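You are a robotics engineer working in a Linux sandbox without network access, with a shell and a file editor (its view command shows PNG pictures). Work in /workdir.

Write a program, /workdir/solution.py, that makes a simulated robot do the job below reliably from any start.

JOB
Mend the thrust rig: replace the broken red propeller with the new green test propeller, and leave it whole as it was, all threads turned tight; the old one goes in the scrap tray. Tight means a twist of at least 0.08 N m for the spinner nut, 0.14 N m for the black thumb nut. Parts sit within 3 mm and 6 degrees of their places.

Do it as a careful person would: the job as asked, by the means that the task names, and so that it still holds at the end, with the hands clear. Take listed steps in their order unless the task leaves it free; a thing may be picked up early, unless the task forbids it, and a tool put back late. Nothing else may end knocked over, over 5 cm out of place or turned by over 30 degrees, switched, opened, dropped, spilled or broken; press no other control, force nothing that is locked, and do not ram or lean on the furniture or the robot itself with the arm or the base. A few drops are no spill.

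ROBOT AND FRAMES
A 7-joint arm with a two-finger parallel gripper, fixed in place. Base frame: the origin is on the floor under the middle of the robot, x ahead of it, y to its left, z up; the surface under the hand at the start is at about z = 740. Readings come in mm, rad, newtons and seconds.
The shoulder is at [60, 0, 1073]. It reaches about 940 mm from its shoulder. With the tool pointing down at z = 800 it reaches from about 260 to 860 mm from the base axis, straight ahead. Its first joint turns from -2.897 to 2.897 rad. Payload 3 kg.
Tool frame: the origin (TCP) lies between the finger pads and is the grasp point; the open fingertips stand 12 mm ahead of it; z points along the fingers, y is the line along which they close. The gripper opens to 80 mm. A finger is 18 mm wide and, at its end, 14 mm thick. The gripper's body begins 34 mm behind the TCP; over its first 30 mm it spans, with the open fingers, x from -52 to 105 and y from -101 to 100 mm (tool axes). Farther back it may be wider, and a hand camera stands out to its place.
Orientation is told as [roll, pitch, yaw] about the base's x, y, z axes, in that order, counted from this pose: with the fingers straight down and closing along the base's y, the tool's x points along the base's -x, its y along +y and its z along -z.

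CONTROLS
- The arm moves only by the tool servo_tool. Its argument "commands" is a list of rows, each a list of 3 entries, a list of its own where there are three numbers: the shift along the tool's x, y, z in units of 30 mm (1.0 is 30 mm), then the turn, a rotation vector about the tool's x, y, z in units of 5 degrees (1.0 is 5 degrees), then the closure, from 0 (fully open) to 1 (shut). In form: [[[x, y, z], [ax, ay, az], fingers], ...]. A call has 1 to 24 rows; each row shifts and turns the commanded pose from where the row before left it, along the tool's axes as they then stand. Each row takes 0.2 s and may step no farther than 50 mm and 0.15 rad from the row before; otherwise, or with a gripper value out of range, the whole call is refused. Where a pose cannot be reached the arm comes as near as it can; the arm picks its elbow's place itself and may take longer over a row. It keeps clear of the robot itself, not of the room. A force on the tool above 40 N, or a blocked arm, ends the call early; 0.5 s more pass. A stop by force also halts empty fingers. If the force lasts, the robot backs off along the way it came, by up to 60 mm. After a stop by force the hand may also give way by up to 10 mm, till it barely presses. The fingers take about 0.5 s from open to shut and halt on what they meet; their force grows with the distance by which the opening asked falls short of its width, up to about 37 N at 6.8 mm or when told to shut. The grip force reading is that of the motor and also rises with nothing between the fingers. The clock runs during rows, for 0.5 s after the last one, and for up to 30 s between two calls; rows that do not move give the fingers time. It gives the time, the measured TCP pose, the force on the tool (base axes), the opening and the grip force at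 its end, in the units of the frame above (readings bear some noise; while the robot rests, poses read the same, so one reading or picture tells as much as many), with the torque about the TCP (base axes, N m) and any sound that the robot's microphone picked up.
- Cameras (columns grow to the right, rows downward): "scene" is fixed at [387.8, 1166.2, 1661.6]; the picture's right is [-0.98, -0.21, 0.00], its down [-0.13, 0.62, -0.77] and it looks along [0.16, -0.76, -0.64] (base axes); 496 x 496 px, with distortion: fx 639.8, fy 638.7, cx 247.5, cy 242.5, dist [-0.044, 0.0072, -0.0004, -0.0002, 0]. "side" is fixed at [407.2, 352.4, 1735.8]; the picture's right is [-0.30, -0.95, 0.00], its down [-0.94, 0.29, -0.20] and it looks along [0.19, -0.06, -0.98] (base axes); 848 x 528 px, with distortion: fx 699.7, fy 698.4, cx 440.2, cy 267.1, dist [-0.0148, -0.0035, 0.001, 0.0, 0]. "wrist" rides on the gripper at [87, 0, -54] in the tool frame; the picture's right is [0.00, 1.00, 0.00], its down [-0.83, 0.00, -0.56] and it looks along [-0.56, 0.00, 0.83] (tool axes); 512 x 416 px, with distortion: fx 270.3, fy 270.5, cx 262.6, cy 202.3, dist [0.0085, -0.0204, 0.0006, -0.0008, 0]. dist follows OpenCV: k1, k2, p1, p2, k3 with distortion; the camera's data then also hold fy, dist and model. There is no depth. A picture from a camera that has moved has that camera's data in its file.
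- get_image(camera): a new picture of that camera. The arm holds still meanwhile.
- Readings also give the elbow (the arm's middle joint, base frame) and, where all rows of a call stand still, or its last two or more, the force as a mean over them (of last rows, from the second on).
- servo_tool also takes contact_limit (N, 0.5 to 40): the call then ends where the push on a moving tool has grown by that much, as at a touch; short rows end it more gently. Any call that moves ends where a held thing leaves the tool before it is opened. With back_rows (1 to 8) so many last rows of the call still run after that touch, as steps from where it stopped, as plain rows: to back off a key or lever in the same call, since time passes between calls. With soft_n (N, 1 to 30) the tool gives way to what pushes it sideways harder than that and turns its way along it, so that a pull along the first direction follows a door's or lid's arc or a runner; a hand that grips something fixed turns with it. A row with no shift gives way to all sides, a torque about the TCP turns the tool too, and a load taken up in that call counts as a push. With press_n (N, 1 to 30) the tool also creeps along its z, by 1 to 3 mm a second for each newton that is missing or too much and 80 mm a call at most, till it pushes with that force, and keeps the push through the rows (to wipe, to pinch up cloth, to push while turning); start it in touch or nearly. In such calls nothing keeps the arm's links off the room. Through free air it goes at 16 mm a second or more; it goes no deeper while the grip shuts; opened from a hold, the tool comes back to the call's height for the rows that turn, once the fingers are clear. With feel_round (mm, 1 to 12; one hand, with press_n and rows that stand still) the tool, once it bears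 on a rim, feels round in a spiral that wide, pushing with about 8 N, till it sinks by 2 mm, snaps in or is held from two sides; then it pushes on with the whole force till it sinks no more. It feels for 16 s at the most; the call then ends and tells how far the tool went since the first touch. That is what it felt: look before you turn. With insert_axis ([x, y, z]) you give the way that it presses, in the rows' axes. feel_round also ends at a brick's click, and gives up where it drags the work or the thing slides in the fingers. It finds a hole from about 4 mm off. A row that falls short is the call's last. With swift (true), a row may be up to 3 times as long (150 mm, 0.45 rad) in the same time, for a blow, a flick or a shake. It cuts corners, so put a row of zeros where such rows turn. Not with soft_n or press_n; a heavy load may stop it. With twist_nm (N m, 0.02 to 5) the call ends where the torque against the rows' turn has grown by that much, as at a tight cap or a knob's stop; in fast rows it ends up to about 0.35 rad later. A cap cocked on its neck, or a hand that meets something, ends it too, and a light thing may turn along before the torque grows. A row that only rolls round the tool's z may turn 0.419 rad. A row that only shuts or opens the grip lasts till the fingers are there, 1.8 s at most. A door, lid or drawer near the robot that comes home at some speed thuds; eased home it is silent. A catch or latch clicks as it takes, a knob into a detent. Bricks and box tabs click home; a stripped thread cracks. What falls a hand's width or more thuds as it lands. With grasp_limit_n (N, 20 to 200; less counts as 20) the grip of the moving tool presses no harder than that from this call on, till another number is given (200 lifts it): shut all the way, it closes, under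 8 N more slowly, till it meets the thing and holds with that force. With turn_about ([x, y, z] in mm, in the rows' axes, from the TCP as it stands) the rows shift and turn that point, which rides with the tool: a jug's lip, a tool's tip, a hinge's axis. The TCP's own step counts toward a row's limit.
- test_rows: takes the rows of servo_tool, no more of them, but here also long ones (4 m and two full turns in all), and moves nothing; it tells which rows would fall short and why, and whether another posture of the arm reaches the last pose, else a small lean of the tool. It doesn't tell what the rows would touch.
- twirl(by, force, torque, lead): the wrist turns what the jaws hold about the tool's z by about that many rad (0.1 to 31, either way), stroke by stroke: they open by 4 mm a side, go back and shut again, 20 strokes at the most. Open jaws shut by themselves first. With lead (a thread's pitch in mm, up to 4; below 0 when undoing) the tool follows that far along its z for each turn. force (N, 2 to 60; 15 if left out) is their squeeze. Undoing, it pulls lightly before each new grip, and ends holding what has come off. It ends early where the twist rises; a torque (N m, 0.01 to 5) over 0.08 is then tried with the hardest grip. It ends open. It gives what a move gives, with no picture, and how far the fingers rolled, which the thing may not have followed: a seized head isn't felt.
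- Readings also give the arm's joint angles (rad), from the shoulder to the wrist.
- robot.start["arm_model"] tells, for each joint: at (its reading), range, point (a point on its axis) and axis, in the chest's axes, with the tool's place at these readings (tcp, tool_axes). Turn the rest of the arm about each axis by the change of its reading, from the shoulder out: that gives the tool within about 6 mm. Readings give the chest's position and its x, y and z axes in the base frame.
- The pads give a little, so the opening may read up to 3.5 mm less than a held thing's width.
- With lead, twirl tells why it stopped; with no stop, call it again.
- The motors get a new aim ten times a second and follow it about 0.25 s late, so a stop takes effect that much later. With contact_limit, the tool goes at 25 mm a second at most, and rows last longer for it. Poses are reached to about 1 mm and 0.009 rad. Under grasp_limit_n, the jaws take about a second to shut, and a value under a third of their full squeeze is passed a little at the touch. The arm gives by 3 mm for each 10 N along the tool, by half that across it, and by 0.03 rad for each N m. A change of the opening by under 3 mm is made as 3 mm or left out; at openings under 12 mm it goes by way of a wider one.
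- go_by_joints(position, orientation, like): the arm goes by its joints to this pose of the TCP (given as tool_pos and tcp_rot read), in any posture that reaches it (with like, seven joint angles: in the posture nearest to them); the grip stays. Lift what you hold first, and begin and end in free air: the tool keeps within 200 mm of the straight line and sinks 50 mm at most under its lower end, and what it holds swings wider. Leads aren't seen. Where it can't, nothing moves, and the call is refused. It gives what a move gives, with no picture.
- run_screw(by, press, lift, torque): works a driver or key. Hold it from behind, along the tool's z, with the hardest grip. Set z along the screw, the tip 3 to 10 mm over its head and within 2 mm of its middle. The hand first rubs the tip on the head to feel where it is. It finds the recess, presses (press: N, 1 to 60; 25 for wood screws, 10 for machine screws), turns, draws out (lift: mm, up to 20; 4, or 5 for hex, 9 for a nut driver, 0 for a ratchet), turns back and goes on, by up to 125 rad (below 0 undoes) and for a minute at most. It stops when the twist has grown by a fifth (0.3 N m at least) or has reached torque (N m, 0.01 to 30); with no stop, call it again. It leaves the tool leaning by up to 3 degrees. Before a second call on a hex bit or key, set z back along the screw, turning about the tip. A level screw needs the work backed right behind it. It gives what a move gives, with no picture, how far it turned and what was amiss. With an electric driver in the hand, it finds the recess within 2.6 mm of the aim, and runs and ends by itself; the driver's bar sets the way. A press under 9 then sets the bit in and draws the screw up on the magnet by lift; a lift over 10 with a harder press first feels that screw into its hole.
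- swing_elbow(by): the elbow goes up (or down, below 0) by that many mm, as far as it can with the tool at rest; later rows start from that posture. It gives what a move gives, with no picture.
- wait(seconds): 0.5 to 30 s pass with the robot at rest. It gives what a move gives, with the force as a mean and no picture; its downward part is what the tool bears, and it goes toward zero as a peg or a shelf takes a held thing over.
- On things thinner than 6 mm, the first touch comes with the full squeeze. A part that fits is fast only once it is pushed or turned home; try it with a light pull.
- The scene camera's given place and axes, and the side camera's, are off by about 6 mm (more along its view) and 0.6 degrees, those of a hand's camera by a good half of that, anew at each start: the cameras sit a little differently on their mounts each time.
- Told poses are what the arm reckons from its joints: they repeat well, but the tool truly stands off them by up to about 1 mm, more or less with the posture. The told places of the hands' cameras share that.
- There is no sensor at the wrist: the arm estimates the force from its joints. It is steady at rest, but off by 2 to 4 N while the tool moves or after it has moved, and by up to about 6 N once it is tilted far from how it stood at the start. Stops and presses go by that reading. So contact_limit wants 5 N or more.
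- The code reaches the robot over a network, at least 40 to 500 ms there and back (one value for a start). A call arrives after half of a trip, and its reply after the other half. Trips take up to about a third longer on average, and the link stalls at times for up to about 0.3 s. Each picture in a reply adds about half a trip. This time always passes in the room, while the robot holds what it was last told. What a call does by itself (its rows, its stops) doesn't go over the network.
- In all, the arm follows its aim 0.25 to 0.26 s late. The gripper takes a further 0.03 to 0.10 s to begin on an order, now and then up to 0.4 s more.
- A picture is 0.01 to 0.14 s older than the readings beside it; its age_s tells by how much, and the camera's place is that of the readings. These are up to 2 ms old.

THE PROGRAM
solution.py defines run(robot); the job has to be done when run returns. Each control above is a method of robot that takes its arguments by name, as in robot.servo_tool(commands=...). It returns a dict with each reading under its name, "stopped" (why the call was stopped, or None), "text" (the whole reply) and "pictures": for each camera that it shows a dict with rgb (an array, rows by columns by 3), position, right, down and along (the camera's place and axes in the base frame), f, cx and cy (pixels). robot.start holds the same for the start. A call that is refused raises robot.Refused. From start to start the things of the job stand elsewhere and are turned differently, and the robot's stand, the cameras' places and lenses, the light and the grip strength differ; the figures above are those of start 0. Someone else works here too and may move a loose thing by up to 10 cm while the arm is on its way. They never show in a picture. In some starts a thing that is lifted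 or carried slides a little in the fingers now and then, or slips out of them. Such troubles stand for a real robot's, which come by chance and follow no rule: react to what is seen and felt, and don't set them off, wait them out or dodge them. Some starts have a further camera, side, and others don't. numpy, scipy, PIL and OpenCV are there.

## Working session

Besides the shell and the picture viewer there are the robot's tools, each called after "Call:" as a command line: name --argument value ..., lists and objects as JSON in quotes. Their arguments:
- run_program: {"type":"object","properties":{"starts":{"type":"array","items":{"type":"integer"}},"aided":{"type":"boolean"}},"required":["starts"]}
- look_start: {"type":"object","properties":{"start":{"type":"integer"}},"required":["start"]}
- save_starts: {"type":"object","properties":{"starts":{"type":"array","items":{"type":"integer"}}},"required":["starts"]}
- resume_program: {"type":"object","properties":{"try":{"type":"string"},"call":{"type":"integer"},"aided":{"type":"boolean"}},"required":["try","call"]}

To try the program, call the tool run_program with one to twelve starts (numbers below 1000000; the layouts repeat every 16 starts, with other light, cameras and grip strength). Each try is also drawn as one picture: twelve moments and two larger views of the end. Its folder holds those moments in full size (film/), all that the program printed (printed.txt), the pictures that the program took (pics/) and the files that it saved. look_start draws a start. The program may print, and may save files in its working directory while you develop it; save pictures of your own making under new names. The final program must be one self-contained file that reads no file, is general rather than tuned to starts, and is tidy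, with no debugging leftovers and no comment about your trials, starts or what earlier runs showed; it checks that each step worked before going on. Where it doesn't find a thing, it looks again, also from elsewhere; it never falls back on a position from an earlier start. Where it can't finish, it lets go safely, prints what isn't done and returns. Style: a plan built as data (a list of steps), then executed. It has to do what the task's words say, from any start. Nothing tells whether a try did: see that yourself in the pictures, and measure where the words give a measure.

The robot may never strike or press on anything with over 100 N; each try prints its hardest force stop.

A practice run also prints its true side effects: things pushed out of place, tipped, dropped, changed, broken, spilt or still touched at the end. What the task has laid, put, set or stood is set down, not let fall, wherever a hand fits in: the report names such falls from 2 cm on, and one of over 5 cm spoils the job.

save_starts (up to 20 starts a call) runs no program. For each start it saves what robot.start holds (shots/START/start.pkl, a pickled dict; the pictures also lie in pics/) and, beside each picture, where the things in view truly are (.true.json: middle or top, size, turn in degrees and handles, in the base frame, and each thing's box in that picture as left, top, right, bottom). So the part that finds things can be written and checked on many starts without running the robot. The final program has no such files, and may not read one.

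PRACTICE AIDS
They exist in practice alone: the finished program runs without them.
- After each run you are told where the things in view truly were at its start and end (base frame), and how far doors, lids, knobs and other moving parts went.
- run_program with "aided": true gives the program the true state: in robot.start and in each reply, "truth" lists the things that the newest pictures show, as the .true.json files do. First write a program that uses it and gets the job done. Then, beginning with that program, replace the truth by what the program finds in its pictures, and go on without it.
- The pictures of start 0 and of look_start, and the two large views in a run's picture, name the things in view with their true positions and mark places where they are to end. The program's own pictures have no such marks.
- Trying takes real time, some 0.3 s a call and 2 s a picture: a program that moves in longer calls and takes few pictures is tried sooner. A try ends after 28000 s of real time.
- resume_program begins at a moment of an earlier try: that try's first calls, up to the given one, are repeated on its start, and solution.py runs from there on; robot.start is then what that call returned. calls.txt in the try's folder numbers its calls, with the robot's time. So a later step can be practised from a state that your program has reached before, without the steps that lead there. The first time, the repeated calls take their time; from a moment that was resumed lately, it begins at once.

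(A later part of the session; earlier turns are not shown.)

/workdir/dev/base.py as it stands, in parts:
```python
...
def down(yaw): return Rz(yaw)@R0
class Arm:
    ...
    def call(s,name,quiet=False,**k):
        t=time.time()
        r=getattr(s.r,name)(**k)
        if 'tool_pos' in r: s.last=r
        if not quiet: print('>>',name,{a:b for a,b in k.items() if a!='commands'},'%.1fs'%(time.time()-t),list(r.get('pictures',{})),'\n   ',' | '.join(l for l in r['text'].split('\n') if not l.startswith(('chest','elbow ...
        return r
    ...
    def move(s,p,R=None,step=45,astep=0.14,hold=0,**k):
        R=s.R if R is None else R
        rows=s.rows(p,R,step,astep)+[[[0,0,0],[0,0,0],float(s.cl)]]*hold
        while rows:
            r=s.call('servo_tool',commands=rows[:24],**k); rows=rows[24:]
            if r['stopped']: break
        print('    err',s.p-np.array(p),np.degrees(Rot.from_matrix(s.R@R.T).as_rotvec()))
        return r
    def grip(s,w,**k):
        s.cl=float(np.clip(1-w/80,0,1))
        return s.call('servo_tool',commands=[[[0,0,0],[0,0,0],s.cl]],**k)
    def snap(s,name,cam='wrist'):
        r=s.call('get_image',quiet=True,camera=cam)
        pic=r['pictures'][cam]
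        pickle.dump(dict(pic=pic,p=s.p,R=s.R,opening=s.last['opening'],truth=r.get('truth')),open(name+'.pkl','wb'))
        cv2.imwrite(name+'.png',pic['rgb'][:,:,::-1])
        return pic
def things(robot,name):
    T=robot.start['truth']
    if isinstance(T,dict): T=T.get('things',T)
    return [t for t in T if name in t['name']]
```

View /workdir/view/a.png

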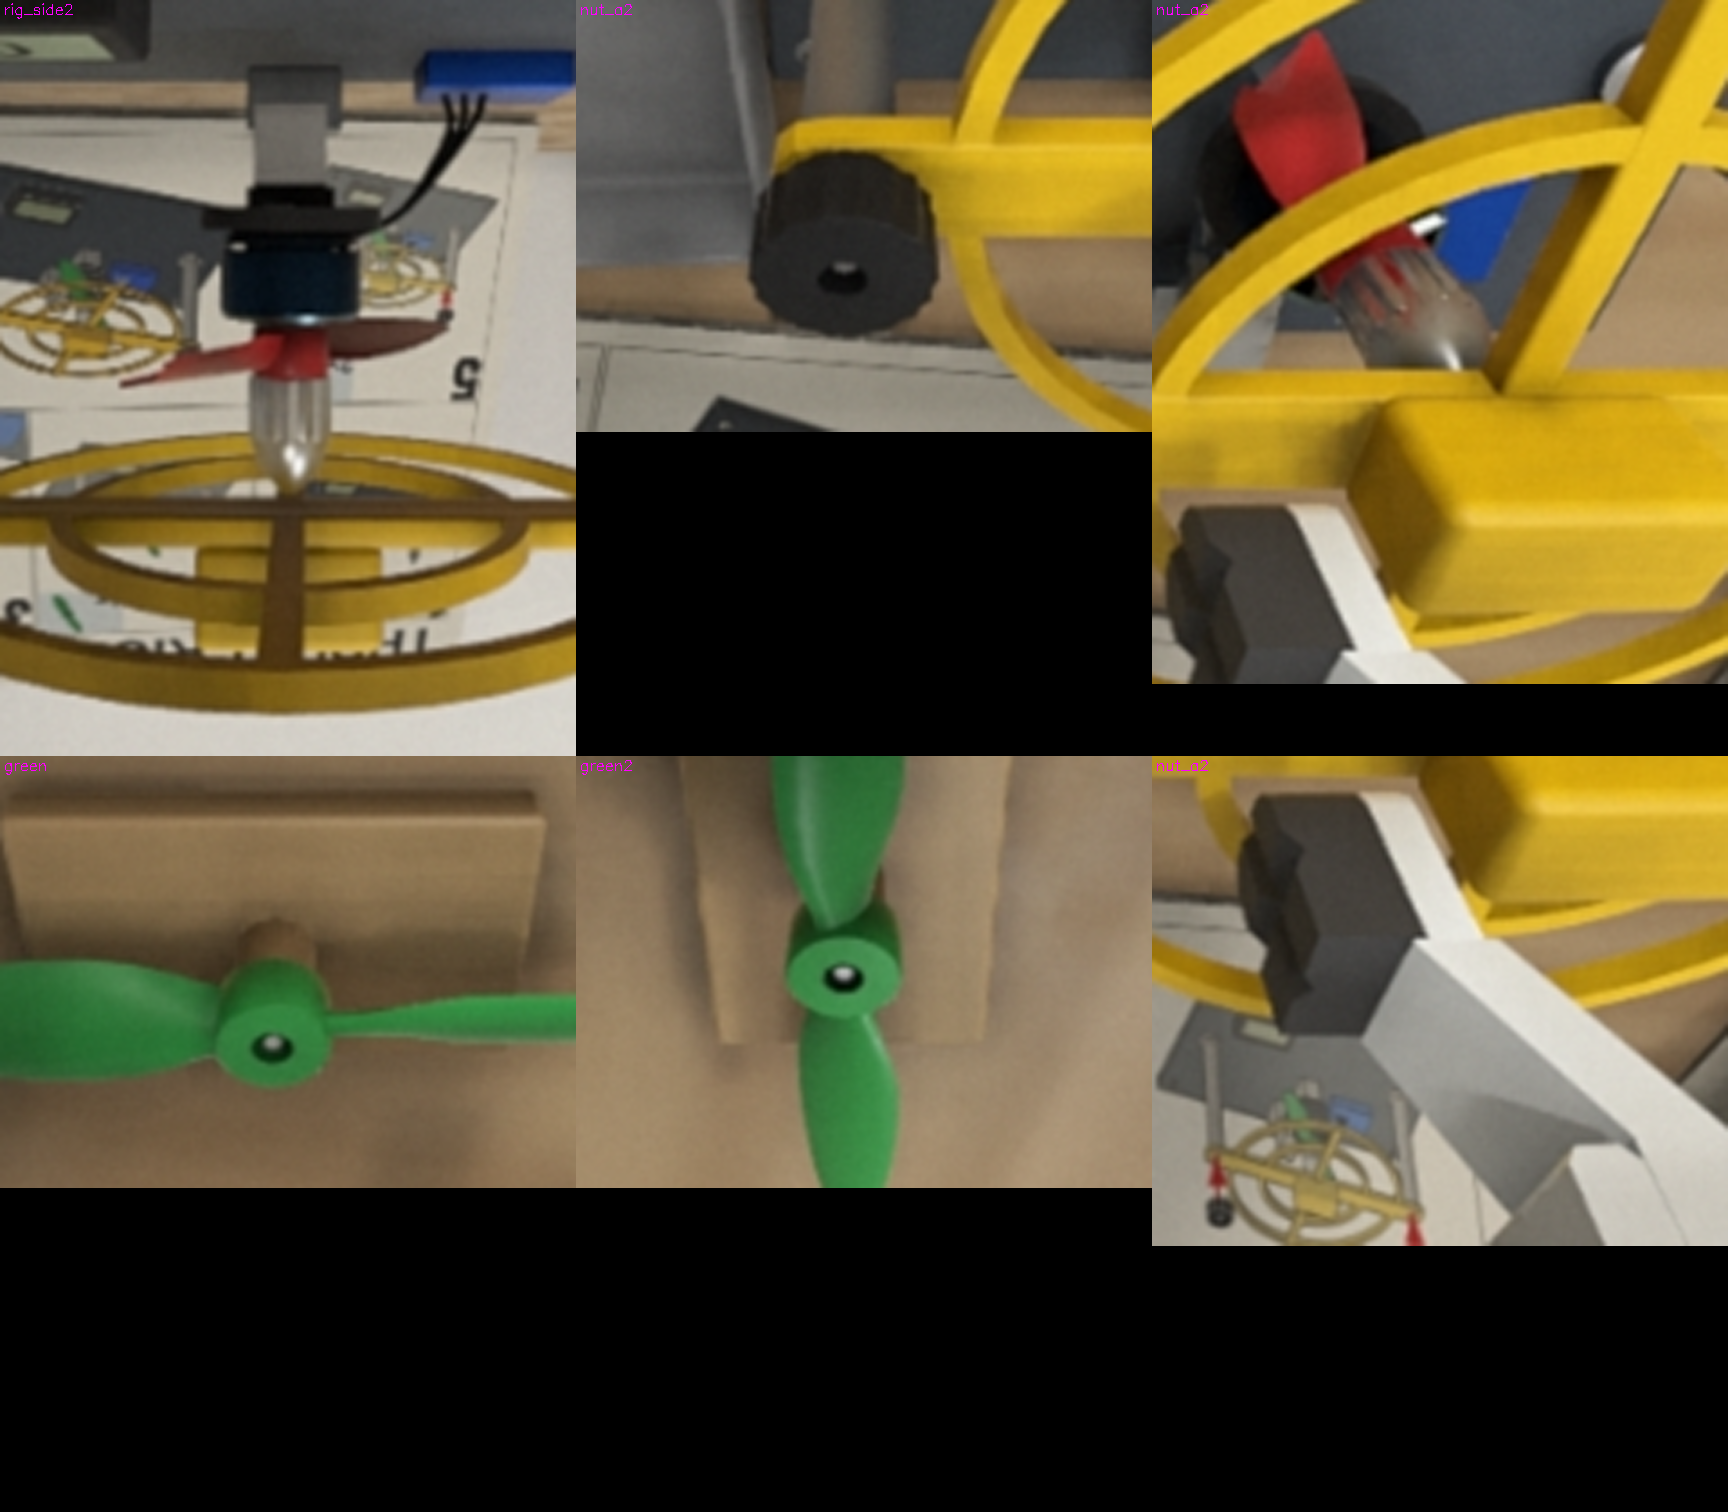

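```bash
cd /workdir; cat >> dev/base.py <<'EOF'
def tr(a,name,tag,near=None):
    a.snap(tag)
    T=a.last.get('truth') or []
    L=[t for t in T if name in t['name']]
    if near is not None: L=[t for t in L if np.linalg.norm(np.array(t['centre'][:2])-near[:2])<40]
    print('   TRUTH',[(t['name'],t.get('centre'),t['yaw'],t.get('tilt'),t.get('foot_top_z')) for t in L])
    return L
def fine(a,p,R,n=3,tol=0.35):
    a.move(p,R)
    for i in range(n):
        if np.linalg.norm(a.p-p)<tol: break
        a.move(p,R)
EOF
sed -i "s/if not l.startswith(('chest','elbow'))/if not l.startswith(('chest','elbow','joint'))/" dev/base.py
cat > dev/e2.py <<'EOF'
def run(robot):
    a=Arm(robot)
    c=np.array([625,330,850.])
    a.move(c+[0,0,80],down(0))
    a.grip(32)
    fine(a,c+[0,0,7.5],down(0))
    tr(a,'thumb','n0',c)
    for i in range(10):
        r=a.call('twirl',by=-6.28,lead=-0.8,force=15)
        print(r['text'].split('\n')[-3:], [k for k in r])
        tr(a,'thumb','n%d'%(i+1),c)
        if r['gripper_force']>3: break
EOF
cat dev/base.py dev/e2.py > solution.py
```

```text
(no output)
```

Call:
run_program --starts '[0]' --aided true

```text
start 0: the program ran to its end; ended at 206 s after 21 calls; force stops 0; side effects: ts nut0 is still touched; picture: runs/003_start0/film.png
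truly, at the start (base frame, mm): green test propeller middle [540.0, 96.0, 762.0], turned -78.0 degrees; propeller guard middle [625.0, 412.0, 850.0], turned -90.0 degrees; spinner nut middle [625.0, 412.0, 826.0], turned -90.0 degrees; black thumb nut middle [625.0, 330.0, 850.0], turned -90.0 degrees; black thumb nut middle [625.0, 494.0, 850.0], turned -90.0 degrees; broken red propeller middle [634.0, 418.0, 811.0], turned -145.0 degrees; scrap tray top [686.0, 221.0, 744.0], turned 92.0 degrees; propeller peg middle [540.0, 96.0, 753.0], turned -78.0 degrees
truly, at the end (base frame, mm): green test propeller middle [540.0, 96.0, 762.0], turned -78.0 degrees; propeller guard middle [625.0, 412.0, 850.0], turned -90.0 degrees; spinner nut middle [625.0, 412.0, 826.0], turned -90.0 degrees; black thumb nut middle [625.0, 330.0, 861.0], turned 149.0 degrees; black thumb nut middle [625.0, 494.0, 850.0], turned -90.0 degrees; broken red propeller middle [634.0, 418.0, 811.0], turned -145.0 degrees; scrap tray top [686.0, 221.0, 744.0], turned 92.0 degrees; scrap tray middle [686.0, 221.0, 755.0], turned 92.0 degrees; thrust rig leaflet middle [899.0, 291.0, 873.0], turned -97.0 degrees; propeller peg middle [540.0, 96.0, 753.0], turned -78.0 degrees; timer cover middle [698.0, 642.0, 758.0], turned 0.0 degrees; timer battery middle [550.0, 640.0, 751.0], turned -82.0 degrees
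0, 1.0, 0.0], [0.0, 0.0, 1.0]]', 'fingers rolled: -6.283', 'strokes: 3'] ['stopped', 'text', 't', 'tool_pos', 'tcp_rot', 'force', 'mean force', 'torque', 'opening', 'gripper_force', 'joint angles', 'elbow', 'chest position', 'chest axes', 'fingers rolled', 'strokes', 'truth', 'pictures']
   TRUTH [('black thumb nut', [625.0, 330.0, 854.0], -94.0, 0, [848.0, 860.0])]
>> twirl {'by': -6.28, 'lead': -0.8, 'force': 15} 20.1s [] 
    t: 156.6 | tool_pos: [624.5, 330.4, 862.8] | tcp_rot: [0.021, 0.0, 3.14] | force: [-0.2, -0.3, -0.3] | mean force: [-0.18, -0.21, -0.33] | torque: [0.08, -0.01, 0.12] | opening: 32.4 | gripper_force: 0.0 | fingers rolled: -6.283 | strokes: 3
['chest axes: [[1.0, 0.0, 0.0], [0.0, 1.0, 0.0], [0.0, 0.0, 1.0]]', 'fingers rolled: -6.283', 'strokes: 3'] ['stopped', 'text', 't', 'tool_pos', 'tcp_rot', 'force', 'mean force', 'torque', 'opening', 'gripper_force', 'joint angles', 'elbow', 'chest position', 'chest axes', 'fingers rolled', 'strokes', 'truth', 'pictures']
   TRUTH [('black thumb nut', [625.0, 330.0, 854.0], -96.0, 0, [848.0, 860.0])]
>> twirl {'by': -6.28, 'lead': -0.8, 'force': 15} 21.8s [] 
    t: 188.0 | tool_pos: [624.1, 330.5, 864.3] | tcp_rot: [0.026, 0.002, 3.138] | force: [-0.6, 0.9, -1.0] | mean force: [-0.52, 0.84, -1.0] | torque: [-0.1, -0.12, -0.05] | opening: 32.0 | gripper_force: 0.1 | fingers rolled: -6.283 | strokes: 3
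['chest axes: [[1.0, 0.0, 0.0], [0.0, 1.0, 0.0], [0.0, 0.0, 1.0]]', 'fingers rolled: -6.283', 'strokes: 3'] ['stopped', 'text', 't', 'tool_pos', 'tcp_rot', 'force', 'mean force', 'torque', 'opening', 'gripper_force', 'joint angles', 'elbow', 'chest position', 'chest axes', 'fingers rolled', 'strokes', 'truth', 'pictures']
   TRUTH [('black thumb nut', [625.0, 330.0, 855.0], -100.0, 0, [849.0, 861.0])]
>> twirl {'by': -6.28, 'lead': -0.8, 'force': 15} 14.7s [] 
    t: 205.9 | tool_pos: [624.5, 330.9, 869.2] | tcp_rot: [0.01, -0.023, -1.918] | force: [-0.4, 0.0, 0.0] | torque: [0.0, -0.08, -0.04] | opening: 20.0 | gripper_force: 18.2 | fingers rolled: -4.363 | strokes: 2 | stopped: it has come off its thread and is still held
['fingers rolled: -4.363', 'strokes: 2', 'stopped: it has come off its thread and is still held'] ['stopped', 'text', 't', 'tool_pos', 'tcp_rot', 'force', 'torque', 'opening', 'gripper_force', 'joint angles', 'elbow', 'chest position', 'chest axes', 'fingers rolled', 'strokes', 'truth', 'pictures']
   TRUTH [('black thumb nut', [625.0, 330.0, 861.0], 149.0, 3, [854.0, 867.0])]
```

```bash
cd /workdir; cat $(ls -d runs/* | tail -1)/printed.txt | cut -c1-700
```

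```text
>> servo_tool {} 1.0s [] 
    t: 2.0 | tool_pos: [624.9, 329.4, 930.1] | tcp_rot: [-0.002, 0.003, 0.0] | force: [-0.5, 0.0, 0.1] | torque: [-0.04, -0.14, 0.05] | opening: 80.0 | gripper_force: 0.0
    err [-0.1 -0.6  0.1] [-0.11  0.17  0.  ]
>> servo_tool {} 0.6s [] 
    t: 3.2 | tool_pos: [624.6, 329.9, 929.8] | tcp_rot: [-0.002, 0.001, 0.0] | force: [0.1, 0.0, 0.6] | mean force: [-0.14, -0.03, 0.42] | torque: [0.0, -0.08, 0.04] | opening: 32.0 | gripper_force: 0.1
>> servo_tool {} 0.7s [] 
    t: 4.2 | tool_pos: [625.7, 330.5, 858.2] | tcp_rot: [0.0, 0.001, 0.0] | force: [-1.0, -0.2, 1.5] | torque: [0.11, -0.33, 0.0] | opening: 32.0 | gripper_force: 0.0
    err [0.7 0.5 0.7] [0.   0.06 0.  ]
>> servo_tool {} 0.6s [] 
    t: 5.0 | tool_pos: [624.7, 330.2, 857.0] | tcp_rot: [0.0, 0.001, 0.0] | force: [-0.9, 0.0, 1.2] | torque: [0.15, -0.25, 0.05] | opening: 32.0 | gripper_force: 0.0
    err [-0.3  0.2 -0.5] [0.   0.06 0.  ]
>> servo_tool {} 0.8s [] 
    t: 5.8 | tool_pos: [624.7, 330.0, 857.0] | tcp_rot: [0.002, -0.007, 0.0] | force: [-0.9, -0.1, 1.3] | torque: [0.11, -0.21, 0.02] | opening: 32.0 | gripper_force: 0.1
    err [-0.3  0.  -0.5] [ 0.11 -0.4   0.  ]
>> servo_tool {} 0.4s [] 
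    t: 6.6 | tool_pos: [625.2, 330.3, 858.5] | tcp_rot: [0.0, 0.002, 0.0] | force: [-0.7, 0.1, 0.3] | torque: [0.12, -0.18, 0.05] | opening: 32.0 | gripper_force: 0.1
    err [0.2 0.3 1. ] [0.   0.11 0.  ]
   TRUTH [('black thumb nut', [625.0, 330.0, 850.0], -90.0, 0, [844.0, 856.0])]
>> twirl {'by': -6.28, 'lead': -0.8, 'force': 15} 25.6s [] 
    t: 30.1 | tool_pos: [625.6, 330.3, 858.9] | tcp_rot: [0.007, -0.004, 3.138] | force: [-0.3, -0.3, -0.5] | mean force: [-0.31, -0.27, -0.55] | torque: [0.03, -0.11, 0.18] | opening: 32.4 | gripper_force: 0.0 | fingers rolled: -6.283 | strokes: 3
['chest axes: [[1.0, 0.0, 0.0], [0.0, 1.0, 0.0], [0.0, 0.0, 1.0]]', 'fingers rolled: -6.283', 'strokes: 3'] ['stopped', 'text', 't', 'tool_pos', 'tcp_rot', 'force', 'mean force', 'torque', 'opening', 'gripper_force', 'joint angles', 'elbow', 'chest position', 'chest axes', 'fingers rolled', 'strokes', 'truth', 'pictures']
   TRUTH [('black thumb nut', [625.0, 330.0, 851.0], -91.0, 0, [845.0, 857.0])]
>> twirl {'by': -6.28, 'lead': -0.8, 'force': 15} 31.8s [] 
    t: 62.0 | tool_pos: [625.0, 330.5, 859.5] | tcp_rot: [0.021, 0.004, 3.142] | force: [-0.2, 0.9, -0.3] | mean force: [-0.14, 0.95, -0.25] | torque: [-0.03, -0.15, 0.11] | opening: 32.4 | gripper_force: 0.1 | fingers rolled: -6.283 | strokes: 3
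['chest axes: [[1.0, 0.0, 0.0], [0.0, 1.0, 0.0], [0.0, 0.0, 1.0]]', 'fingers rolled: -6.283', 'strokes: 3'] ['stopped', 'text', 't', 'tool_pos', 'tcp_rot', 'force', 'mean force', 'torque', 'opening', 'gripper_force', 'joint angles', 'elbow', 'chest position', 'chest axes', 'fingers rolled', 'strokes', 'truth', 'pictures']
   TRUTH [('black thumb nut', [625.0, 330.0, 852.0], -91.0, 0, [846.0, 858.0])]
>> twirl {'by': -6.28, 'lead': -0.8, 'force': 15} 28.3s [] 
    t: 93.3 | tool_pos: [624.4, 330.2, 860.7] | tcp_rot: [0.018, 0.0, 3.137] | force: [0.5, 0.2, 0.5] | mean force: [0.53, 0.08, 0.53] | torque: [0.05, -0.04, 0.08] | opening: 32.4 | gripper_force: 0.1 | fingers rolled: -6.283 | strokes: 3
['chest axes: [[1.0, 0.0, 0.0], [0.0, 1.0, 0.0], [0.0, 0.0, 1.0]]', 'fingers rolled: -6.283', 'strokes: 3'] ['stopped', 'text', 't', 'tool_pos', 'tcp_rot', 'force', 'mean force', 'torque', 'opening', 'gripper_force', 'joint angles', 'elbow', 'chest position', 'chest axes', 'fingers rolled', 'strokes', 'truth', 'pictures']
   TRUTH [('black thumb nut', [625.0, 330.0, 853.0], -93.0, 0, [847.0, 859.0])]
>> twirl {'by': -6.28, 'lead': -0.8, 'force': 15} 24.3s [] 
    t: 125.0 | tool_pos: [625.5, 330.5, 862.0] | tcp_rot: [0.019, 0.0, 3.142] | force: [-0.5, 0.6, 0.6] | mean force: [-0.34, 0.67, 0.56] | torque: [0.01, -0.1, 0.01] | opening: 32.4 | gripper_force: 0.1 | fingers rolled: -6.283 | strokes: 3
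['chest axes: [[1.0, 0.0, 0.0], [0.0, 1.0, 0.0], [0.0, 0.0, 1.0]]', 'fingers rolled: -6.283', 'strokes: 3'] ['stopped', 'text', 't', 'tool_pos', 'tcp_rot', 'force', 'mean force', 'torque', 'opening', 'gripper_force', 'joint angles', 'elbow', 'chest position', 'chest axes', 'fingers rolled', 'strokes', 'truth', 'pictures']
   TRUTH [('black thumb nut', [625.0, 330.0, 854.0], -94.0, 0, [848.0, 860.0])]
>> twirl {'by': -6.28, 'lead': -0.8, 'force': 15} 20.1s [] 
    t: 156.6 | tool_pos: [624.5, 330.4, 862.8] | tcp_rot: [0.021, 0.0, 3.14] | force: [-0.2, -0.3, -0.3] | mean force: [-0.18, -0.21, -0.33] | torque: [0.08, -0.01, 0.12] | opening: 32.4 | gripper_force: 0.0 | fingers rolled: -6.283 | strokes: 3
['chest axes: [[1.0, 0.0, 0.0], [0.0, 1.0, 0.0], [0.0, 0.0, 1.0]]', 'fingers rolled: -6.283', 'strokes: 3'] ['stopped', 'text', 't', 'tool_pos', 'tcp_rot', 'force', 'mean force', 'torque', 'opening', 'gripper_force', 'joint angles', 'elbow', 'chest position', 'chest axes', 'fingers rolled', 'strokes', 'truth', 'pictures']
   TRUTH [('black thumb nut', [625.0, 330.0, 854.0], -96.0, 0, [848.0, 860.0])]
>> twirl {'by': -6.28, 'lead': -0.8, 'force': 15} 21.8s [] 
    t: 188.0 | tool_pos: [624.1, 330.5, 864.3] | tcp_rot: [0.026, 0.002, 3.138] | force: [-0.6, 0.9, -1.0] | mean force: [-0.52, 0.84, -1.0] | torque: [-0.1, -0.12, -0.05] | opening: 32.0 | gripper_force: 0.1 | fingers rolled: -6.283 | strokes: 3
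['chest axes: [[1.0, 0.0, 0.0], [0.0, 1.0, 0.0], [0.0, 0.0, 1.0]]', 'fingers rolled: -6.283', 'strokes: 3'] ['stopped', 'text', 't', 'tool_pos', 'tcp_rot', 'force', 'mean force', 'torque', 'opening', 'gripper_force', 'joint angles', 'elbow', 'chest position', 'chest axes', 'fingers rolled', 'strokes', 'truth', 'pictures']
   TRUTH [('black thumb nut', [625.0, 330.0, 855.0], -100.0, 0, [849.0, 861.0])]
>> twirl {'by': -6.28, 'lead': -0.8, 'force': 15} 14.7s [] 
    t: 205.9 | tool_pos: [624.5, 330.9, 869.2] | tcp_rot: [0.01, -0.023, -1.918] | force: [-0.4, 0.0, 0.0] | torque: [0.0, -0.08, -0.04] | opening: 20.0 | gripper_force: 18.2 | fingers rolled: -4.363 | strokes: 2 | stopped: it has come off its thread and is still held
['fingers rolled: -4.363', 'strokes: 2', 'stopped: it has come off its thread and is still held'] ['stopped', 'text', 't', 'tool_pos', 'tcp_rot', 'force', 'torque', 'opening', 'gripper_force', 'joint angles', 'elbow', 'chest position', 'chest axes', 'fingers rolled', 'strokes', 'truth', 'pictures']
   TRUTH [('black thumb nut', [625.0, 330.0, 861.0], 149.0, 3, [854.0, 867.0])]
```

```bash
cd /workdir; cat > dev/e3.py <<'EOF'
def run(robot):
    a=Arm(robot)
    T=things(robot,'thumb')
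    c=np.array(max(T,key=lambda t:t['centre'][1])['centre'])
    def st(tag): print(tag,a.p,np.array(a.last['tcp_rot'])*1000,a.last['force'],a.last['torque'],a.last['t'])
    def rows(R,**k): return a.call('servo_tool',quiet=True,commands=R,**k)
    Z=[[0,0,0],[0,0,0],0]
    a.move([600,400,930],down(0))
    for i in range(4): rows([Z]); st('zero')
    for i in range(8): rows([[[0.01,0,0],[0,0,0],0]]); st('x-0.3')
    for i in range(6): rows([[[0,1/30,0],[0,0,0],0]]); st('y+1')
    for i in range(4): rows([[[0,0,1/30],[0,0,0],0],Z,Z,Z]); st('z-1 hold')
    a.call('wait',seconds=2); st('wait')
    rad=np.arctan2(c[1],c[0]-60)
    for th in [14,10,8,7,6,5,3,0]:
        ax=np.array([np.sin(rad),-np.cos(rad),0])
        R=Rot.from_rotvec(ax*np.radians(th)).as_matrix()@down(rad)
        p=c+[0,0,25]
        print(th,a.call('test_rows',quiet=True,commands=a.rows(p,R))['text'][:400])
        a.move(p,R,hold=1)
        print(a.last['joint angles'])
EOF
cat dev/base.py dev/e3.py > solution.py
```

```text
(no output)
```

Call:
run_program --starts '[2]' --aided true

```text
start 2: the program ran to its end; ended at 42 s after 40 calls; force stops 0; side effects: none; picture: runs/004_start2/film.png
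truly, at the start (base frame, mm): green test propeller middle [630.0, 231.0, 762.0], turned -81.0 degrees; propeller guard middle [725.0, 412.0, 850.0], turned -90.0 degrees; spinner nut middle [725.0, 412.0, 826.0], turned -90.0 degrees; black thumb nut middle [725.0, 330.0, 850.0], turned -90.0 degrees; black thumb nut middle [725.0, 494.0, 850.0], turned -90.0 degrees; broken red propeller middle [734.0, 418.0, 811.0], turned -145.0 degrees; scrap tray top [790.0, 90.0, 744.0], turned -90.0 degrees
truly, at the end (base frame, mm): green test propeller middle [630.0, 231.0, 762.0], turned -81.0 degrees; propeller guard middle [725.0, 412.0, 850.0], turned -90.0 degrees; spinner nut middle [725.0, 412.0, 826.0], turned -90.0 degrees; black thumb nut middle [725.0, 330.0, 850.0], turned -90.0 degrees; black thumb nut middle [725.0, 494.0, 850.0], turned -90.0 degrees; broken red propeller middle [734.0, 418.0, 811.0], turned -145.0 degrees; scrap tray top [790.0, 90.0, 744.0], turned -90.0 degrees; timer cover middle [798.0, 642.0, 758.0], turned 0.0 degrees; timer battery middle [650.0, 640.0, 751.0], turned -82.0 degrees; propeller peg middle [630.0, 231.0, 753.0], turned -81.0 degrees; thrust rig leaflet middle [991.0, 320.0, 873.0], turned -83.0 degrees; yellow receiver card middle [812.0, 848.0, 763.0], turned -90.0 degrees; scrap tray middle [790.0, 90.0, 755.0], turned -90.0 degrees
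{} 0.6s [] 
    t: 33.0 | tool_pos: [725.9, 494.3, 875.4] | tcp_rot: [0.0, -0.175, 0.644] | force: [-0.3, -0.4, -0.2] | torque: [0.01, 0.3, 0.06] | opening: 80.0 | gripper_force: 0.1
    err [0.9 0.3 0.4] [ 0.02 -0.02  0.29]
[0.658, 1.122, -0.04, 0.843, 0.042, 1.002, -0.021]
8 every row is in reach
>> servo_tool {} 0.5s [] 
    t: 34.4 | tool_pos: [724.4, 494.3, 874.8] | tcp_rot: [-0.002, -0.143, 0.635] | force: [-0.8, 0.5, -0.1] | torque: [0.05, 0.0, -0.03] | opening: 80.0 | gripper_force: 0.0
    err [-0.6  0.3 -0.2] [ 0.02 -0.22 -0.24]
[0.658, 1.162, -0.042, 0.761, 0.04, 1.075, -0.007]
7 every row is in reach
>> servo_tool {} 0.5s [] 
    t: 35.9 | tool_pos: [725.3, 493.8, 874.9] | tcp_rot: [0.005, -0.119, 0.641] | force: [0.1, 0.9, -0.4] | torque: [0.01, 0.12, -0.08] | opening: 80.0 | gripper_force: 0.1
    err [ 0.3 -0.2 -0.1] [0.12 0.32 0.15]
[0.651, 1.223, -0.037, 0.644, 0.044, 1.157, -0.016]
6 every row is in reach
>> servo_tool {} 0.5s [] 
    t: 37.3 | tool_pos: [724.5, 494.1, 875.4] | tcp_rot: [-0.002, -0.106, 0.642] | force: [0.5, -0.5, -1.0] | torque: [0.12, 0.23, 0.05] | opening: 80.0 | gripper_force: 0.1
    err [-0.5  0.1  0.4] [-0.05 -0.13  0.16]
[0.653, 1.264, -0.04, 0.565, 0.038, 1.208, -0.01]
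5 every row is in reach
>> servo_tool {} 0.7s [] 
    t: 38.8 | tool_pos: [724.4, 493.9, 875.5] | tcp_rot: [-0.003, -0.101, 0.642] | force: [-1.3, -0.1, 0.5] | torque: [-0.02, 0.0, 0.01] | opening: 80.0 | gripper_force: 0.0
    err [-0.6 -0.1  0.5] [ 0.33 -0.73  0.16]
[0.649, 1.304, -0.033, 0.49, 0.03, 1.248, -0.009]
3 every row is in reach
>> servo_tool {} 0.7s [] 
    t: 40.2 | tool_pos: [723.0, 492.7, 874.5] | tcp_rot: [-0.003, -0.096, 0.642] | force: [0.0, 1.0, 0.4] | torque: [-0.07, 0.23, 0.01] | opening: 80.0 | gripper_force: 0.0
    err [-2.  -1.3 -0.5] [ 1.36 -2.11  0.16]
[0.648, 1.368, -0.035, 0.372, 0.033, 1.306, -0.007]
0 would fall short: row 1 (row 1: the arm is stretched; short by 2.0 mm and 0.105 rad; no clear posture reaches the last pose from here; it does with the tool turned by [0.314, -0.419, 0.0] rad about the base axes)
>> servo_tool {} 0.5s [] 
    t: 41.5 | tool_pos: [723.0, 492.8, 874.8] | tcp_rot: [-0.003, -0.096, 0.642] | force: [-0.1, 0.9, 0.4] | torque: [0.05, 0.32, -0.01] | opening: 80.0 | gripper_force: 0.1 | out of reach, approached as far as the arm can: row 1 (row 1: the arm is stretched; short by 2.0 mm and 0.105 rad)
    err [-2.  -1.2 -0.2] [ 3.15 -4.51  0.17]
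[0.648, 1.368, -0.035, 0.374, 0.033, 1.304, -0.007]
```

```bash
cd /workdir; cat $(ls -d runs/* | tail -1)/printed.txt | cut -c1-500
```

```text
>> servo_tool {} 1.6s [] 
    t: 2.5 | tool_pos: [600.9, 399.5, 930.2] | tcp_rot: [0.0, 0.005, 0.0] | force: [-0.3, -0.1, -0.6] | torque: [0.14, 0.15, -0.02] | opening: 80.0 | gripper_force: 0.0
    err [ 0.9 -0.5  0.2] [0.   0.29 0.  ]
zero [600.4 399.7 930.4] [ 0.  0. -2.] [0.5, -0.2, -0.2] [0.15, 0.24, -0.04] 3.5
zero [600.4 399.6 930.4] [ 0.  0. -2.] [0.6, -0.3, -0.2] [0.13, 0.24, -0.06] 4.4
zero [600.4 399.7 930.4] [ 0.  0. -2.] [0.5, -0.3, -0.2] [0.14, 0.23, -0.05] 5.4
zero [600.4 399.6 930.4] [ 0.  0. -2.] [0.5, -0.3, -0.2] [0.15, 0.24, -0.07] 6.4
x-0.3 [600.4 399.6 930.4] [ 0.  0. -2.] [0.5, -0.3, -0.2] [0.14, 0.23, -0.06] 7.4
x-0.3 [600.4 399.7 930.4] [ 0.  0. -2.] [0.5, -0.2, -0.1] [0.11, 0.24, -0.07] 8.3
x-0.3 [599.5 399.1 930.5] [ 0.  0. -2.] [1.4, 0.8, -0.7] [-0.05, 0.25, -0.07] 9.3
x-0.3 [598.9 399.8 930.1] [ 0.  2. -2.] [1.1, 0.6, -1.1] [0.05, 0.13, -0.04] 10.3
x-0.3 [598.9 399.8 930.3] [ 0.  0. -2.] [1.2, 0.3, -1.0] [0.07, 0.14, -0.05] 11.2
x-0.3 [598.9 399.9 930.2] [ 0.  0. -2.] [1.1, 0.3, -1.0] [0.06, 0.13, -0.06] 12.2
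x-0.3 [598.9 399.9 930.3] [ 0.  0. -2.] [1.2, 0.4, -1.0] [0.05, 0.13, -0.03] 13.2
x-0.3 [598.  399.2 930.3] [ 0.  0. -2.] [1.5, -0.1, -1.1] [0.18, 0.23, 0.02] 14.2
y+1 [598.3 400.7 930.2] [ 0.  2. -2.] [0.9, -0.5, 0.1] [0.25, 0.08, 0.05] 15.3
y+1 [597.5 401.5 930.2] [ 0.  0. -2.] [1.1, -0.7, 0.3] [0.29, 0.17, 0.01] 16.3
y+1 [597.6 402.6 930.4] [ 0.  2. -2.] [1.3, 0.1, 0.1] [0.0, 0.11, -0.12] 17.2
y+1 [598.2 403.6 930.1] [ 0.  2. -2.] [1.0, -0.5, 0.6] [0.14, 0.06, -0.05] 18.2
y+1 [597.8 404.3 930.1] [ 0.  0. -2.] [1.8, -0.9, 0.1] [0.16, 0.23, -0.06] 19.2
y+1 [597.7 405.8 930.3] [ 0.  0. -2.] [2.2, -1.3, 0.6] [-0.1, 0.14, 0.13] 20.2
z-1 hold [597.8 405.8 929.4] [ 0.  0. -2.] [1.6, -0.9, 1.2] [-0.09, 0.22, 0.11] 21.8
z-1 hold [597.7 405.8 928.2] [ 0.  0. -2.] [1.2, -1.0, 0.7] [0.06, 0.23, 0.01] 23.3
z-1 hold [597.8 405.9 927.3] [ 0.  0. -2.] [1.1, -0.8, 1.2] [0.11, 0.14, 0.12] 24.9
z-1 hold [597.7 405.9 926.4] [ 0.  0. -2.] [1.2, 0.3, 1.4] [-0.01, 0.22, 0.09] 26.4
>> wait {'seconds': 2} 1.1s [] 
    t: 29.1 | tool_pos: [597.7, 405.9, 926.4] | tcp_rot: [0.0, 0.0, -0.002] | force: [1.3, 0.3, 1.3] | mean force: [1.31, 0.27, 1.34] | torque: [-0.02, 0.26, 0.11] | opening: 80.0 | gripper_force: 0.0
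wait [597.7 405.9 926.4] [ 0.  0. -2.] [1.3, 0.3, 1.3] [-0.02, 0.26, 0.11] 29.1
14 every row is in reach
>> servo_tool {} 1.0s [] 
    t: 31.4 | tool_pos: [724.5, 493.6, 874.4] | tcp_rot: [0.0, -0.243, 0.637] | force: [0.7, 0.4, 0.2] | torque: [0.0, 0.23, 0.08] | opening: 80.0 | gripper_force: 0.1
    err [-0.5 -0.4 -0.6] [-0.05  0.06 -0.11]
[0.663, 1.044, -0.042, 1.016, 0.045, 0.841, -0.017]
10 every row is in reach
>> servo_tool {} 0.6s [] 
    t: 33.0 | tool_pos: [725.9, 494.3, 875.4] | tcp_rot: [0.0, -0.175, 0.644] | force: [-0.3, -0.4, -0.2] | torque: [0.01, 0.3, 0.06] | opening: 80.0 | gripper_force: 0.1
    err [0.9 0.3 0.4] [ 0.02 -0.02  0.29]
[0.658, 1.122, -0.04, 0.843, 0.042, 1.002, -0.021]
8 every row is in reach
>> servo_tool {} 0.5s [] 
    t: 34.4 | tool_pos: [724.4, 494.3, 874.8] | tcp_rot: [-0.002, -0.143, 0.635] | force: [-0.8, 0.5, -0.1] | torque: [0.05, 0.0, -0.03] | opening: 80.0 | gripper_force: 0.0
    err [-0.6  0.3 -0.2] [ 0.02 -0.22 -0.24]
[0.658, 1.162, -0.042, 0.761, 0.04, 1.075, -0.007]
7 every row is in reach
>> servo_tool {} 0.5s [] 
    t: 35.9 | tool_pos: [725.3, 493.8, 874.9] | tcp_rot: [0.005, -0.119, 0.641] | force: [0.1, 0.9, -0.4] | torque: [0.01, 0.12, -0.08] | opening: 80.0 | gripper_force: 0.1
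    err [ 0.3 -0.2 -0.1] [0.12 0.32 0.15]
[0.651, 1.223, -0.037, 0.644, 0.044, 1.157, -0.016]
6 every row is in reach
>> servo_tool {} 0.5s [] 
    t: 37.3 | tool_pos: [724.5, 494.1, 875.4] | tcp_rot: [-0.002, -0.106, 0.642] | force: [0.5, -0.5, -1.0] | torque: [0.12, 0.23, 0.05] | opening: 80.0 | gripper_force: 0.1
    err [-0.5  0.1  0.4] [-0.05 -0.13  0.16]
[0.653, 1.264, -0.04, 0.565, 0.038, 1.208, -0.01]
5 every row is in reach
>> servo_tool {} 0.7s [] 
    t: 38.8 | tool_pos: [724.4, 493.9, 875.5] | tcp_rot: [-0.003, -0.101, 0.642] | force: [-1.3, -0.1, 0.5] | torque: [-0.02, 0.0, 0.01] | opening: 80.0 | gripper_force: 0.0
    err [-0.6 -0.1  0.5] [ 0.33 -0.73  0.16]
[0.649, 1.304, -0.033, 0.49, 0.03, 1.248, -0.009]
3 every row is in reach
>> servo_tool {} 0.7s [] 
    t: 40.2 | tool_pos: [723.0, 492.7, 874.5] | tcp_rot: [-0.003, -0.096, 0.642] | force: [0.0, 1.0, 0.4] | torque: [-0.07, 0.23, 0.01] | opening: 80.0 | gripper_force: 0.0
    err [-2.  -1.3 -0.5] [ 1.36 -2.11  0.16]
[0.648, 1.368, -0.035, 0.372, 0.033, 1.306, -0.007]
0 would fall short: row 1 (row 1: the arm is stretched; short by 2.0 mm and 0.105 rad; no clear posture reaches the last pose from here; it does with the tool turned by [0.314, -0.419, 0.0] rad about the base axes)
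>> servo_tool {} 0.5s [] 
    t: 41.5 | tool_pos: [723.0, 492.8, 874.8] | tcp_rot: [-0.003, -0.096, 0.642] | force: [-0.1, 0.9, 0.4] | torque: [0.05, 0.32, -0.01] | opening: 80.0 | gripper_force: 0.1 | out of reach, approached as far as the arm can: row 1 (row 1: the arm is stretched; short by 2.0 mm and 0.105 rad)
    err [-2.  -1.2 -0.2] [ 3.15 -4.51  0.17]
[0.648, 1.368, -0.035, 0.374, 0.033, 1.304, -0.007]
```

```bash
cd /workdir; cat > dev/base.py <<'EOF'
import numpy as np, cv2, time, pickle
from scipy.spatial.transform import Rotation as Rot
np.set_printoptions(precision=2,suppress=True,linewidth=200)
R0=np.diag([-1.,1.,-1.]); UP=np.array([0,0,1.])
LOG=open('log.txt','w',buffering=1)
def log(*a): print(*a,file=LOG)
def Rz(a): return Rot.from_euler('z',a).as_matrix()
def rv(v): return Rot.from_rotvec(v).as_matrix()
def down(yaw): return Rz(yaw)@R0
def lean(c,deg):
    rad=np.arctan2(c[1],c[0]-60)
    return rv(np.array([np.sin(rad),-np.cos(rad),0])*np.radians(deg))
class Arm:
    def __init__(s,robot):
        s.r=robot; s.last=robot.start; s.cl=float(np.clip(1-robot.start['opening']/80,0,1)); s.sync()
        if robot.start['gripper_force']>3: s.cl=1.0
    def sync(s): s.cp=s.p; s.cR=s.R
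    @property
    def p(s): return np.array(s.last['tool_pos'],float)
    @property
    def R(s): return Rot.from_euler('xyz',s.last['tcp_rot']).as_matrix()@R0
    @property
    def j7(s): return s.last['joint angles'][6]
    def call(s,name,quiet=False,tag='',**k):
        r=getattr(s.r,name)(**k)
        if 'tool_pos' in r: s.last=r
        if not quiet:
            extra=[l for l in r['text'].split('\n') if not l.startswith(('chest','elbow','joint','t:','tool_pos','tcp_rot','force:','mean force','torque:','opening','gripper_force'))]
            log('%6.1f %s %s'%(r['t'],tag or name,{a:b for a,b in k.items() if a!='commands'} or ''),'p',s.p,'rot',np.round(np.degrees(r['tcp_rot']),1),'F',np.array(r.get('mean force',r['force'])),'T',np.array(r['torque']),'op',r['opening'],'g',r['gripper_force'],'j7',s.j7,' | '.join(extra))
        return r
    def row(s,p,R):
        d=np.asarray(p,float)-s.cp; w=Rot.from_matrix(s.cR.T@R).as_rotvec()
        out=[(s.cR.T@d/30).tolist(),(w/np.radians(5)).tolist(),float(s.cl)]
        s.cp=np.array(p,float); s.cR=R
        return out
    def rows(s,p,R=None,step=45,astep=0.14):
        R=s.cR if R is None else R
        p0,Ra=s.cp,s.cR
        d=np.asarray(p,float)-p0; w=Rot.from_matrix(Ra.T@R).as_rotvec()
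        n=int(max(1,np.ceil(np.linalg.norm(d)/step),np.ceil(np.linalg.norm(w)/astep)))
        return [s.row(p0+d*(i+1)/n,Ra@rv(w*(i+1)/n)) for i in range(n)]
    def roll(s,ang,step=0.41,dz=0):
        n=int(np.ceil(abs(ang)/step)); p0,Ra=s.cp,s.cR
        return [s.row(p0+Ra[:,2]*dz*(i+1)/n,Ra@Rz(ang*(i+1)/n)) for i in range(n)]
    def still(s,n=1): return [[[0,0,0],[0,0,0],float(s.cl)]]*n
    def jaw(s,w): s.cl=float(np.clip(1-w/80,0,1)); return s.still(1)
    def send(s,rows,tag='',**k):
        while rows:
            r=s.call('servo_tool',tag=tag,commands=rows[:24],**k); rows=rows[24:]
            if r['stopped'] or 'press_n' in k or 'soft_n' in k: s.sync()
            if r['stopped']: break
        return r
    def move(s,p,R=None,step=45,astep=0.14,hold=0,**k):
        return s.send(s.rows(p,R,step,astep)+s.still(hold),**k)
    def fine(s,p,R=None,n=4,tol=0.4):
        p=np.array(p,float); R=s.cR if R is None else R
        s.move(p,R,hold=1)
        for i in range(n):
            w=Rot.from_matrix(R@s.R.T).as_rotvec()
            if np.linalg.norm(s.p-p)<tol and np.linalg.norm(w)<0.01: break
            s.move(s.cp+(p-s.p)*0.8,rv(w*(np.linalg.norm(w)>0.008))@s.cR,hold=1,tag='fine')
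    def grip(s,w,**k): return s.send(s.jaw(w),tag='grip',**k)
    def snap(s,name,cam='wrist'):
        r=s.call('get_image',quiet=True,camera=cam)
        pic=r['pictures'][cam]
        pickle.dump(dict(pic=pic,p=s.p,R=s.R,opening=s.last['opening'],truth=r.get('truth')),open(name+'.pkl','wb'))
        cv2.imwrite(name+'.png',pic['rgb'][:,:,::-1])
        return pic
def things(robot,name):
    return [t for t in robot.start['truth'] if name in t['name']]
def tr(a,name,tag,near=None,cam='wrist'):
    a.snap(tag,cam)
    T=a.last.get('truth') or []
    L=[t for t in T if name in t['name']]
    if near is not None: L=[t for t in L if np.linalg.norm(np.array(t['centre'][:2])-near[:2])<40]
    log('   TRUTH',tag,[(t['name'],t.get('centre'),t['yaw'],t.get('tilt'),t.get('foot_top_z')) for t in L])
    return L
EOF
cat > dev/e4.py <<'EOF'
def run(robot):
    a=Arm(robot)
    t0=time.time()
    T=things(robot,'thumb')
    c=np.array(max(T,key=lambda t:t['centre'][1])['centre'])
    r=np.hypot(c[0]-60,c[1]); th=max(0,(r-797)/4.2); log('lean',th)
    L=lean(c,th); R=L@down(0); ax=L@UP
    a.move([600,400,950],down(0))
    a.grip(30)
    a.move(c+ax*30,R)
    a.send(a.roll(1.85-a.j7))
    for i in range(2):
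        a.send(a.roll(-5.3),tag='air-'); a.send(a.roll(5.3),tag='air+')
    a.fine(c+ax*8.5)
    tr(a,'thumb','n0',c)
    for i in range(10):
        a.grip(0,grasp_limit_n=20)
        if i==0:
            for k in range(8): a.send(a.roll(-0.04),tag='slow')
            a.send(a.roll(-5.3+0.32,dz=-0.67),tag='undo')
        else: a.send(a.roll(-5.3,dz=-0.67),tag='undo')
        z=a.cp.copy()
        f0=a.last['force'][2]
        if i>4:
            a.send(a.rows(z+UP*2.5)+a.still(2),tag='pull')
            tr(a,'thumb','n%d'%(i+1),c)
            if a.last['force'][2]>-3.5: break
            a.send(a.rows(z))
        a.send(a.jaw(29)+a.roll(5.3),tag='back')
        if i<3: tr(a,'thumb','n%d'%(i+1),c)
    a.move(a.cp+UP*15)
    tr(a,'thumb','off',c)
    log('real',time.time()-t0)
EOF
cat dev/base.py dev/e4.py > solution.py
```

```text
(no output)
```

Call:
run_program --starts '[0,2]' --aided true

```text
start 0: the program ran to its end; ended at 98 s after 58 calls; force stops 0; side effects: ts nut1 is still touched; picture: runs/005_start0/film.png
truly, at the start (base frame, mm): green test propeller middle [540.0, 96.0, 762.0], turned -78.0 degrees; propeller guard middle [625.0, 412.0, 850.0], turned -90.0 degrees; spinner nut middle [625.0, 412.0, 826.0], turned -90.0 degrees; black thumb nut middle [625.0, 330.0, 850.0], turned -90.0 degrees; black thumb nut middle [625.0, 494.0, 850.0], turned -90.0 degrees; broken red propeller middle [634.0, 418.0, 811.0], turned -145.0 degrees; scrap tray top [686.0, 221.0, 744.0], turned 92.0 degrees; propeller peg middle [540.0, 96.0, 753.0], turned -78.0 degrees
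truly, at the end (base frame, mm): green test propeller middle [540.0, 96.0, 762.0], turned -78.0 degrees; propeller guard middle [625.0, 412.0, 850.0], turned -90.0 degrees; spinner nut middle [625.0, 412.0, 826.0], turned -90.0 degrees; black thumb nut middle [625.0, 330.0, 850.0], turned -90.0 degrees; black thumb nut middle [625.0, 494.0, 873.0], turned 177.0 degrees; broken red propeller middle [634.0, 418.0, 811.0], turned -145.0 degrees; scrap tray top [686.0, 221.0, 744.0], turned 92.0 degrees; timer cover middle [698.0, 642.0, 758.0], turned 0.0 degrees; timer battery middle [550.0, 640.0, 751.0], turned -82.0 degrees; scrap tray middle [686.0, 221.0, 755.0], turned 92.0 degrees; thrust rig leaflet middle [899.0, 291.0, 873.0], turned -97.0 degrees; yellow receiver card middle [712.0, 848.0, 763.0], turned -90.0 degrees; propeller peg middle [540.0, 96.0, 753.0], turned -78.0 degrees

start 2: the program ran to its end; ended at 92 s after 42 calls; force stops 0; side effects: none; picture: runs/005_start2/film.png
truly, at the start (base frame, mm): green test propeller middle [630.0, 231.0, 762.0], turned -81.0 degrees; propeller guard middle [725.0, 412.0, 850.0], turned -90.0 degrees; spinner nut middle [725.0, 412.0, 826.0], turned -90.0 degrees; black thumb nut middle [725.0, 330.0, 850.0], turned -90.0 degrees; black thumb nut middle [725.0, 494.0, 850.0], turned -90.0 degrees; broken red propeller middle [734.0, 418.0, 811.0], turned -145.0 degrees; scrap tray top [790.0, 90.0, 744.0], turned -90.0 degrees
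truly, at the end (base frame, mm): green test propeller middle [630.0, 231.0, 762.0], turned -81.0 degrees; propeller guard middle [725.0, 412.0, 850.0], turned -90.0 degrees; spinner nut middle [725.0, 412.0, 826.0], turned -90.0 degrees; black thumb nut middle [725.0, 330.0, 850.0], turned -90.0 degrees; black thumb nut middle [725.0, 494.0, 855.0], turned -54.0 degrees; broken red propeller middle [734.0, 418.0, 811.0], turned -145.0 degrees; scrap tray top [790.0, 90.0, 744.0], turned -90.0 degrees; timer cover middle [798.0, 642.0, 758.0], turned 0.0 degrees; timer battery middle [650.0, 640.0, 751.0], turned -82.0 degrees; propeller peg middle [630.0, 231.0, 753.0], turned -81.0 degrees; thrust rig leaflet middle [991.0, 320.0, 873.0], turned -83.0 degrees; yellow receiver card middle [812.0, 848.0, 763.0], turned -90.0 degrees; scrap tray middle [790.0, 90.0, 755.0], turned -90.0 degrees
```

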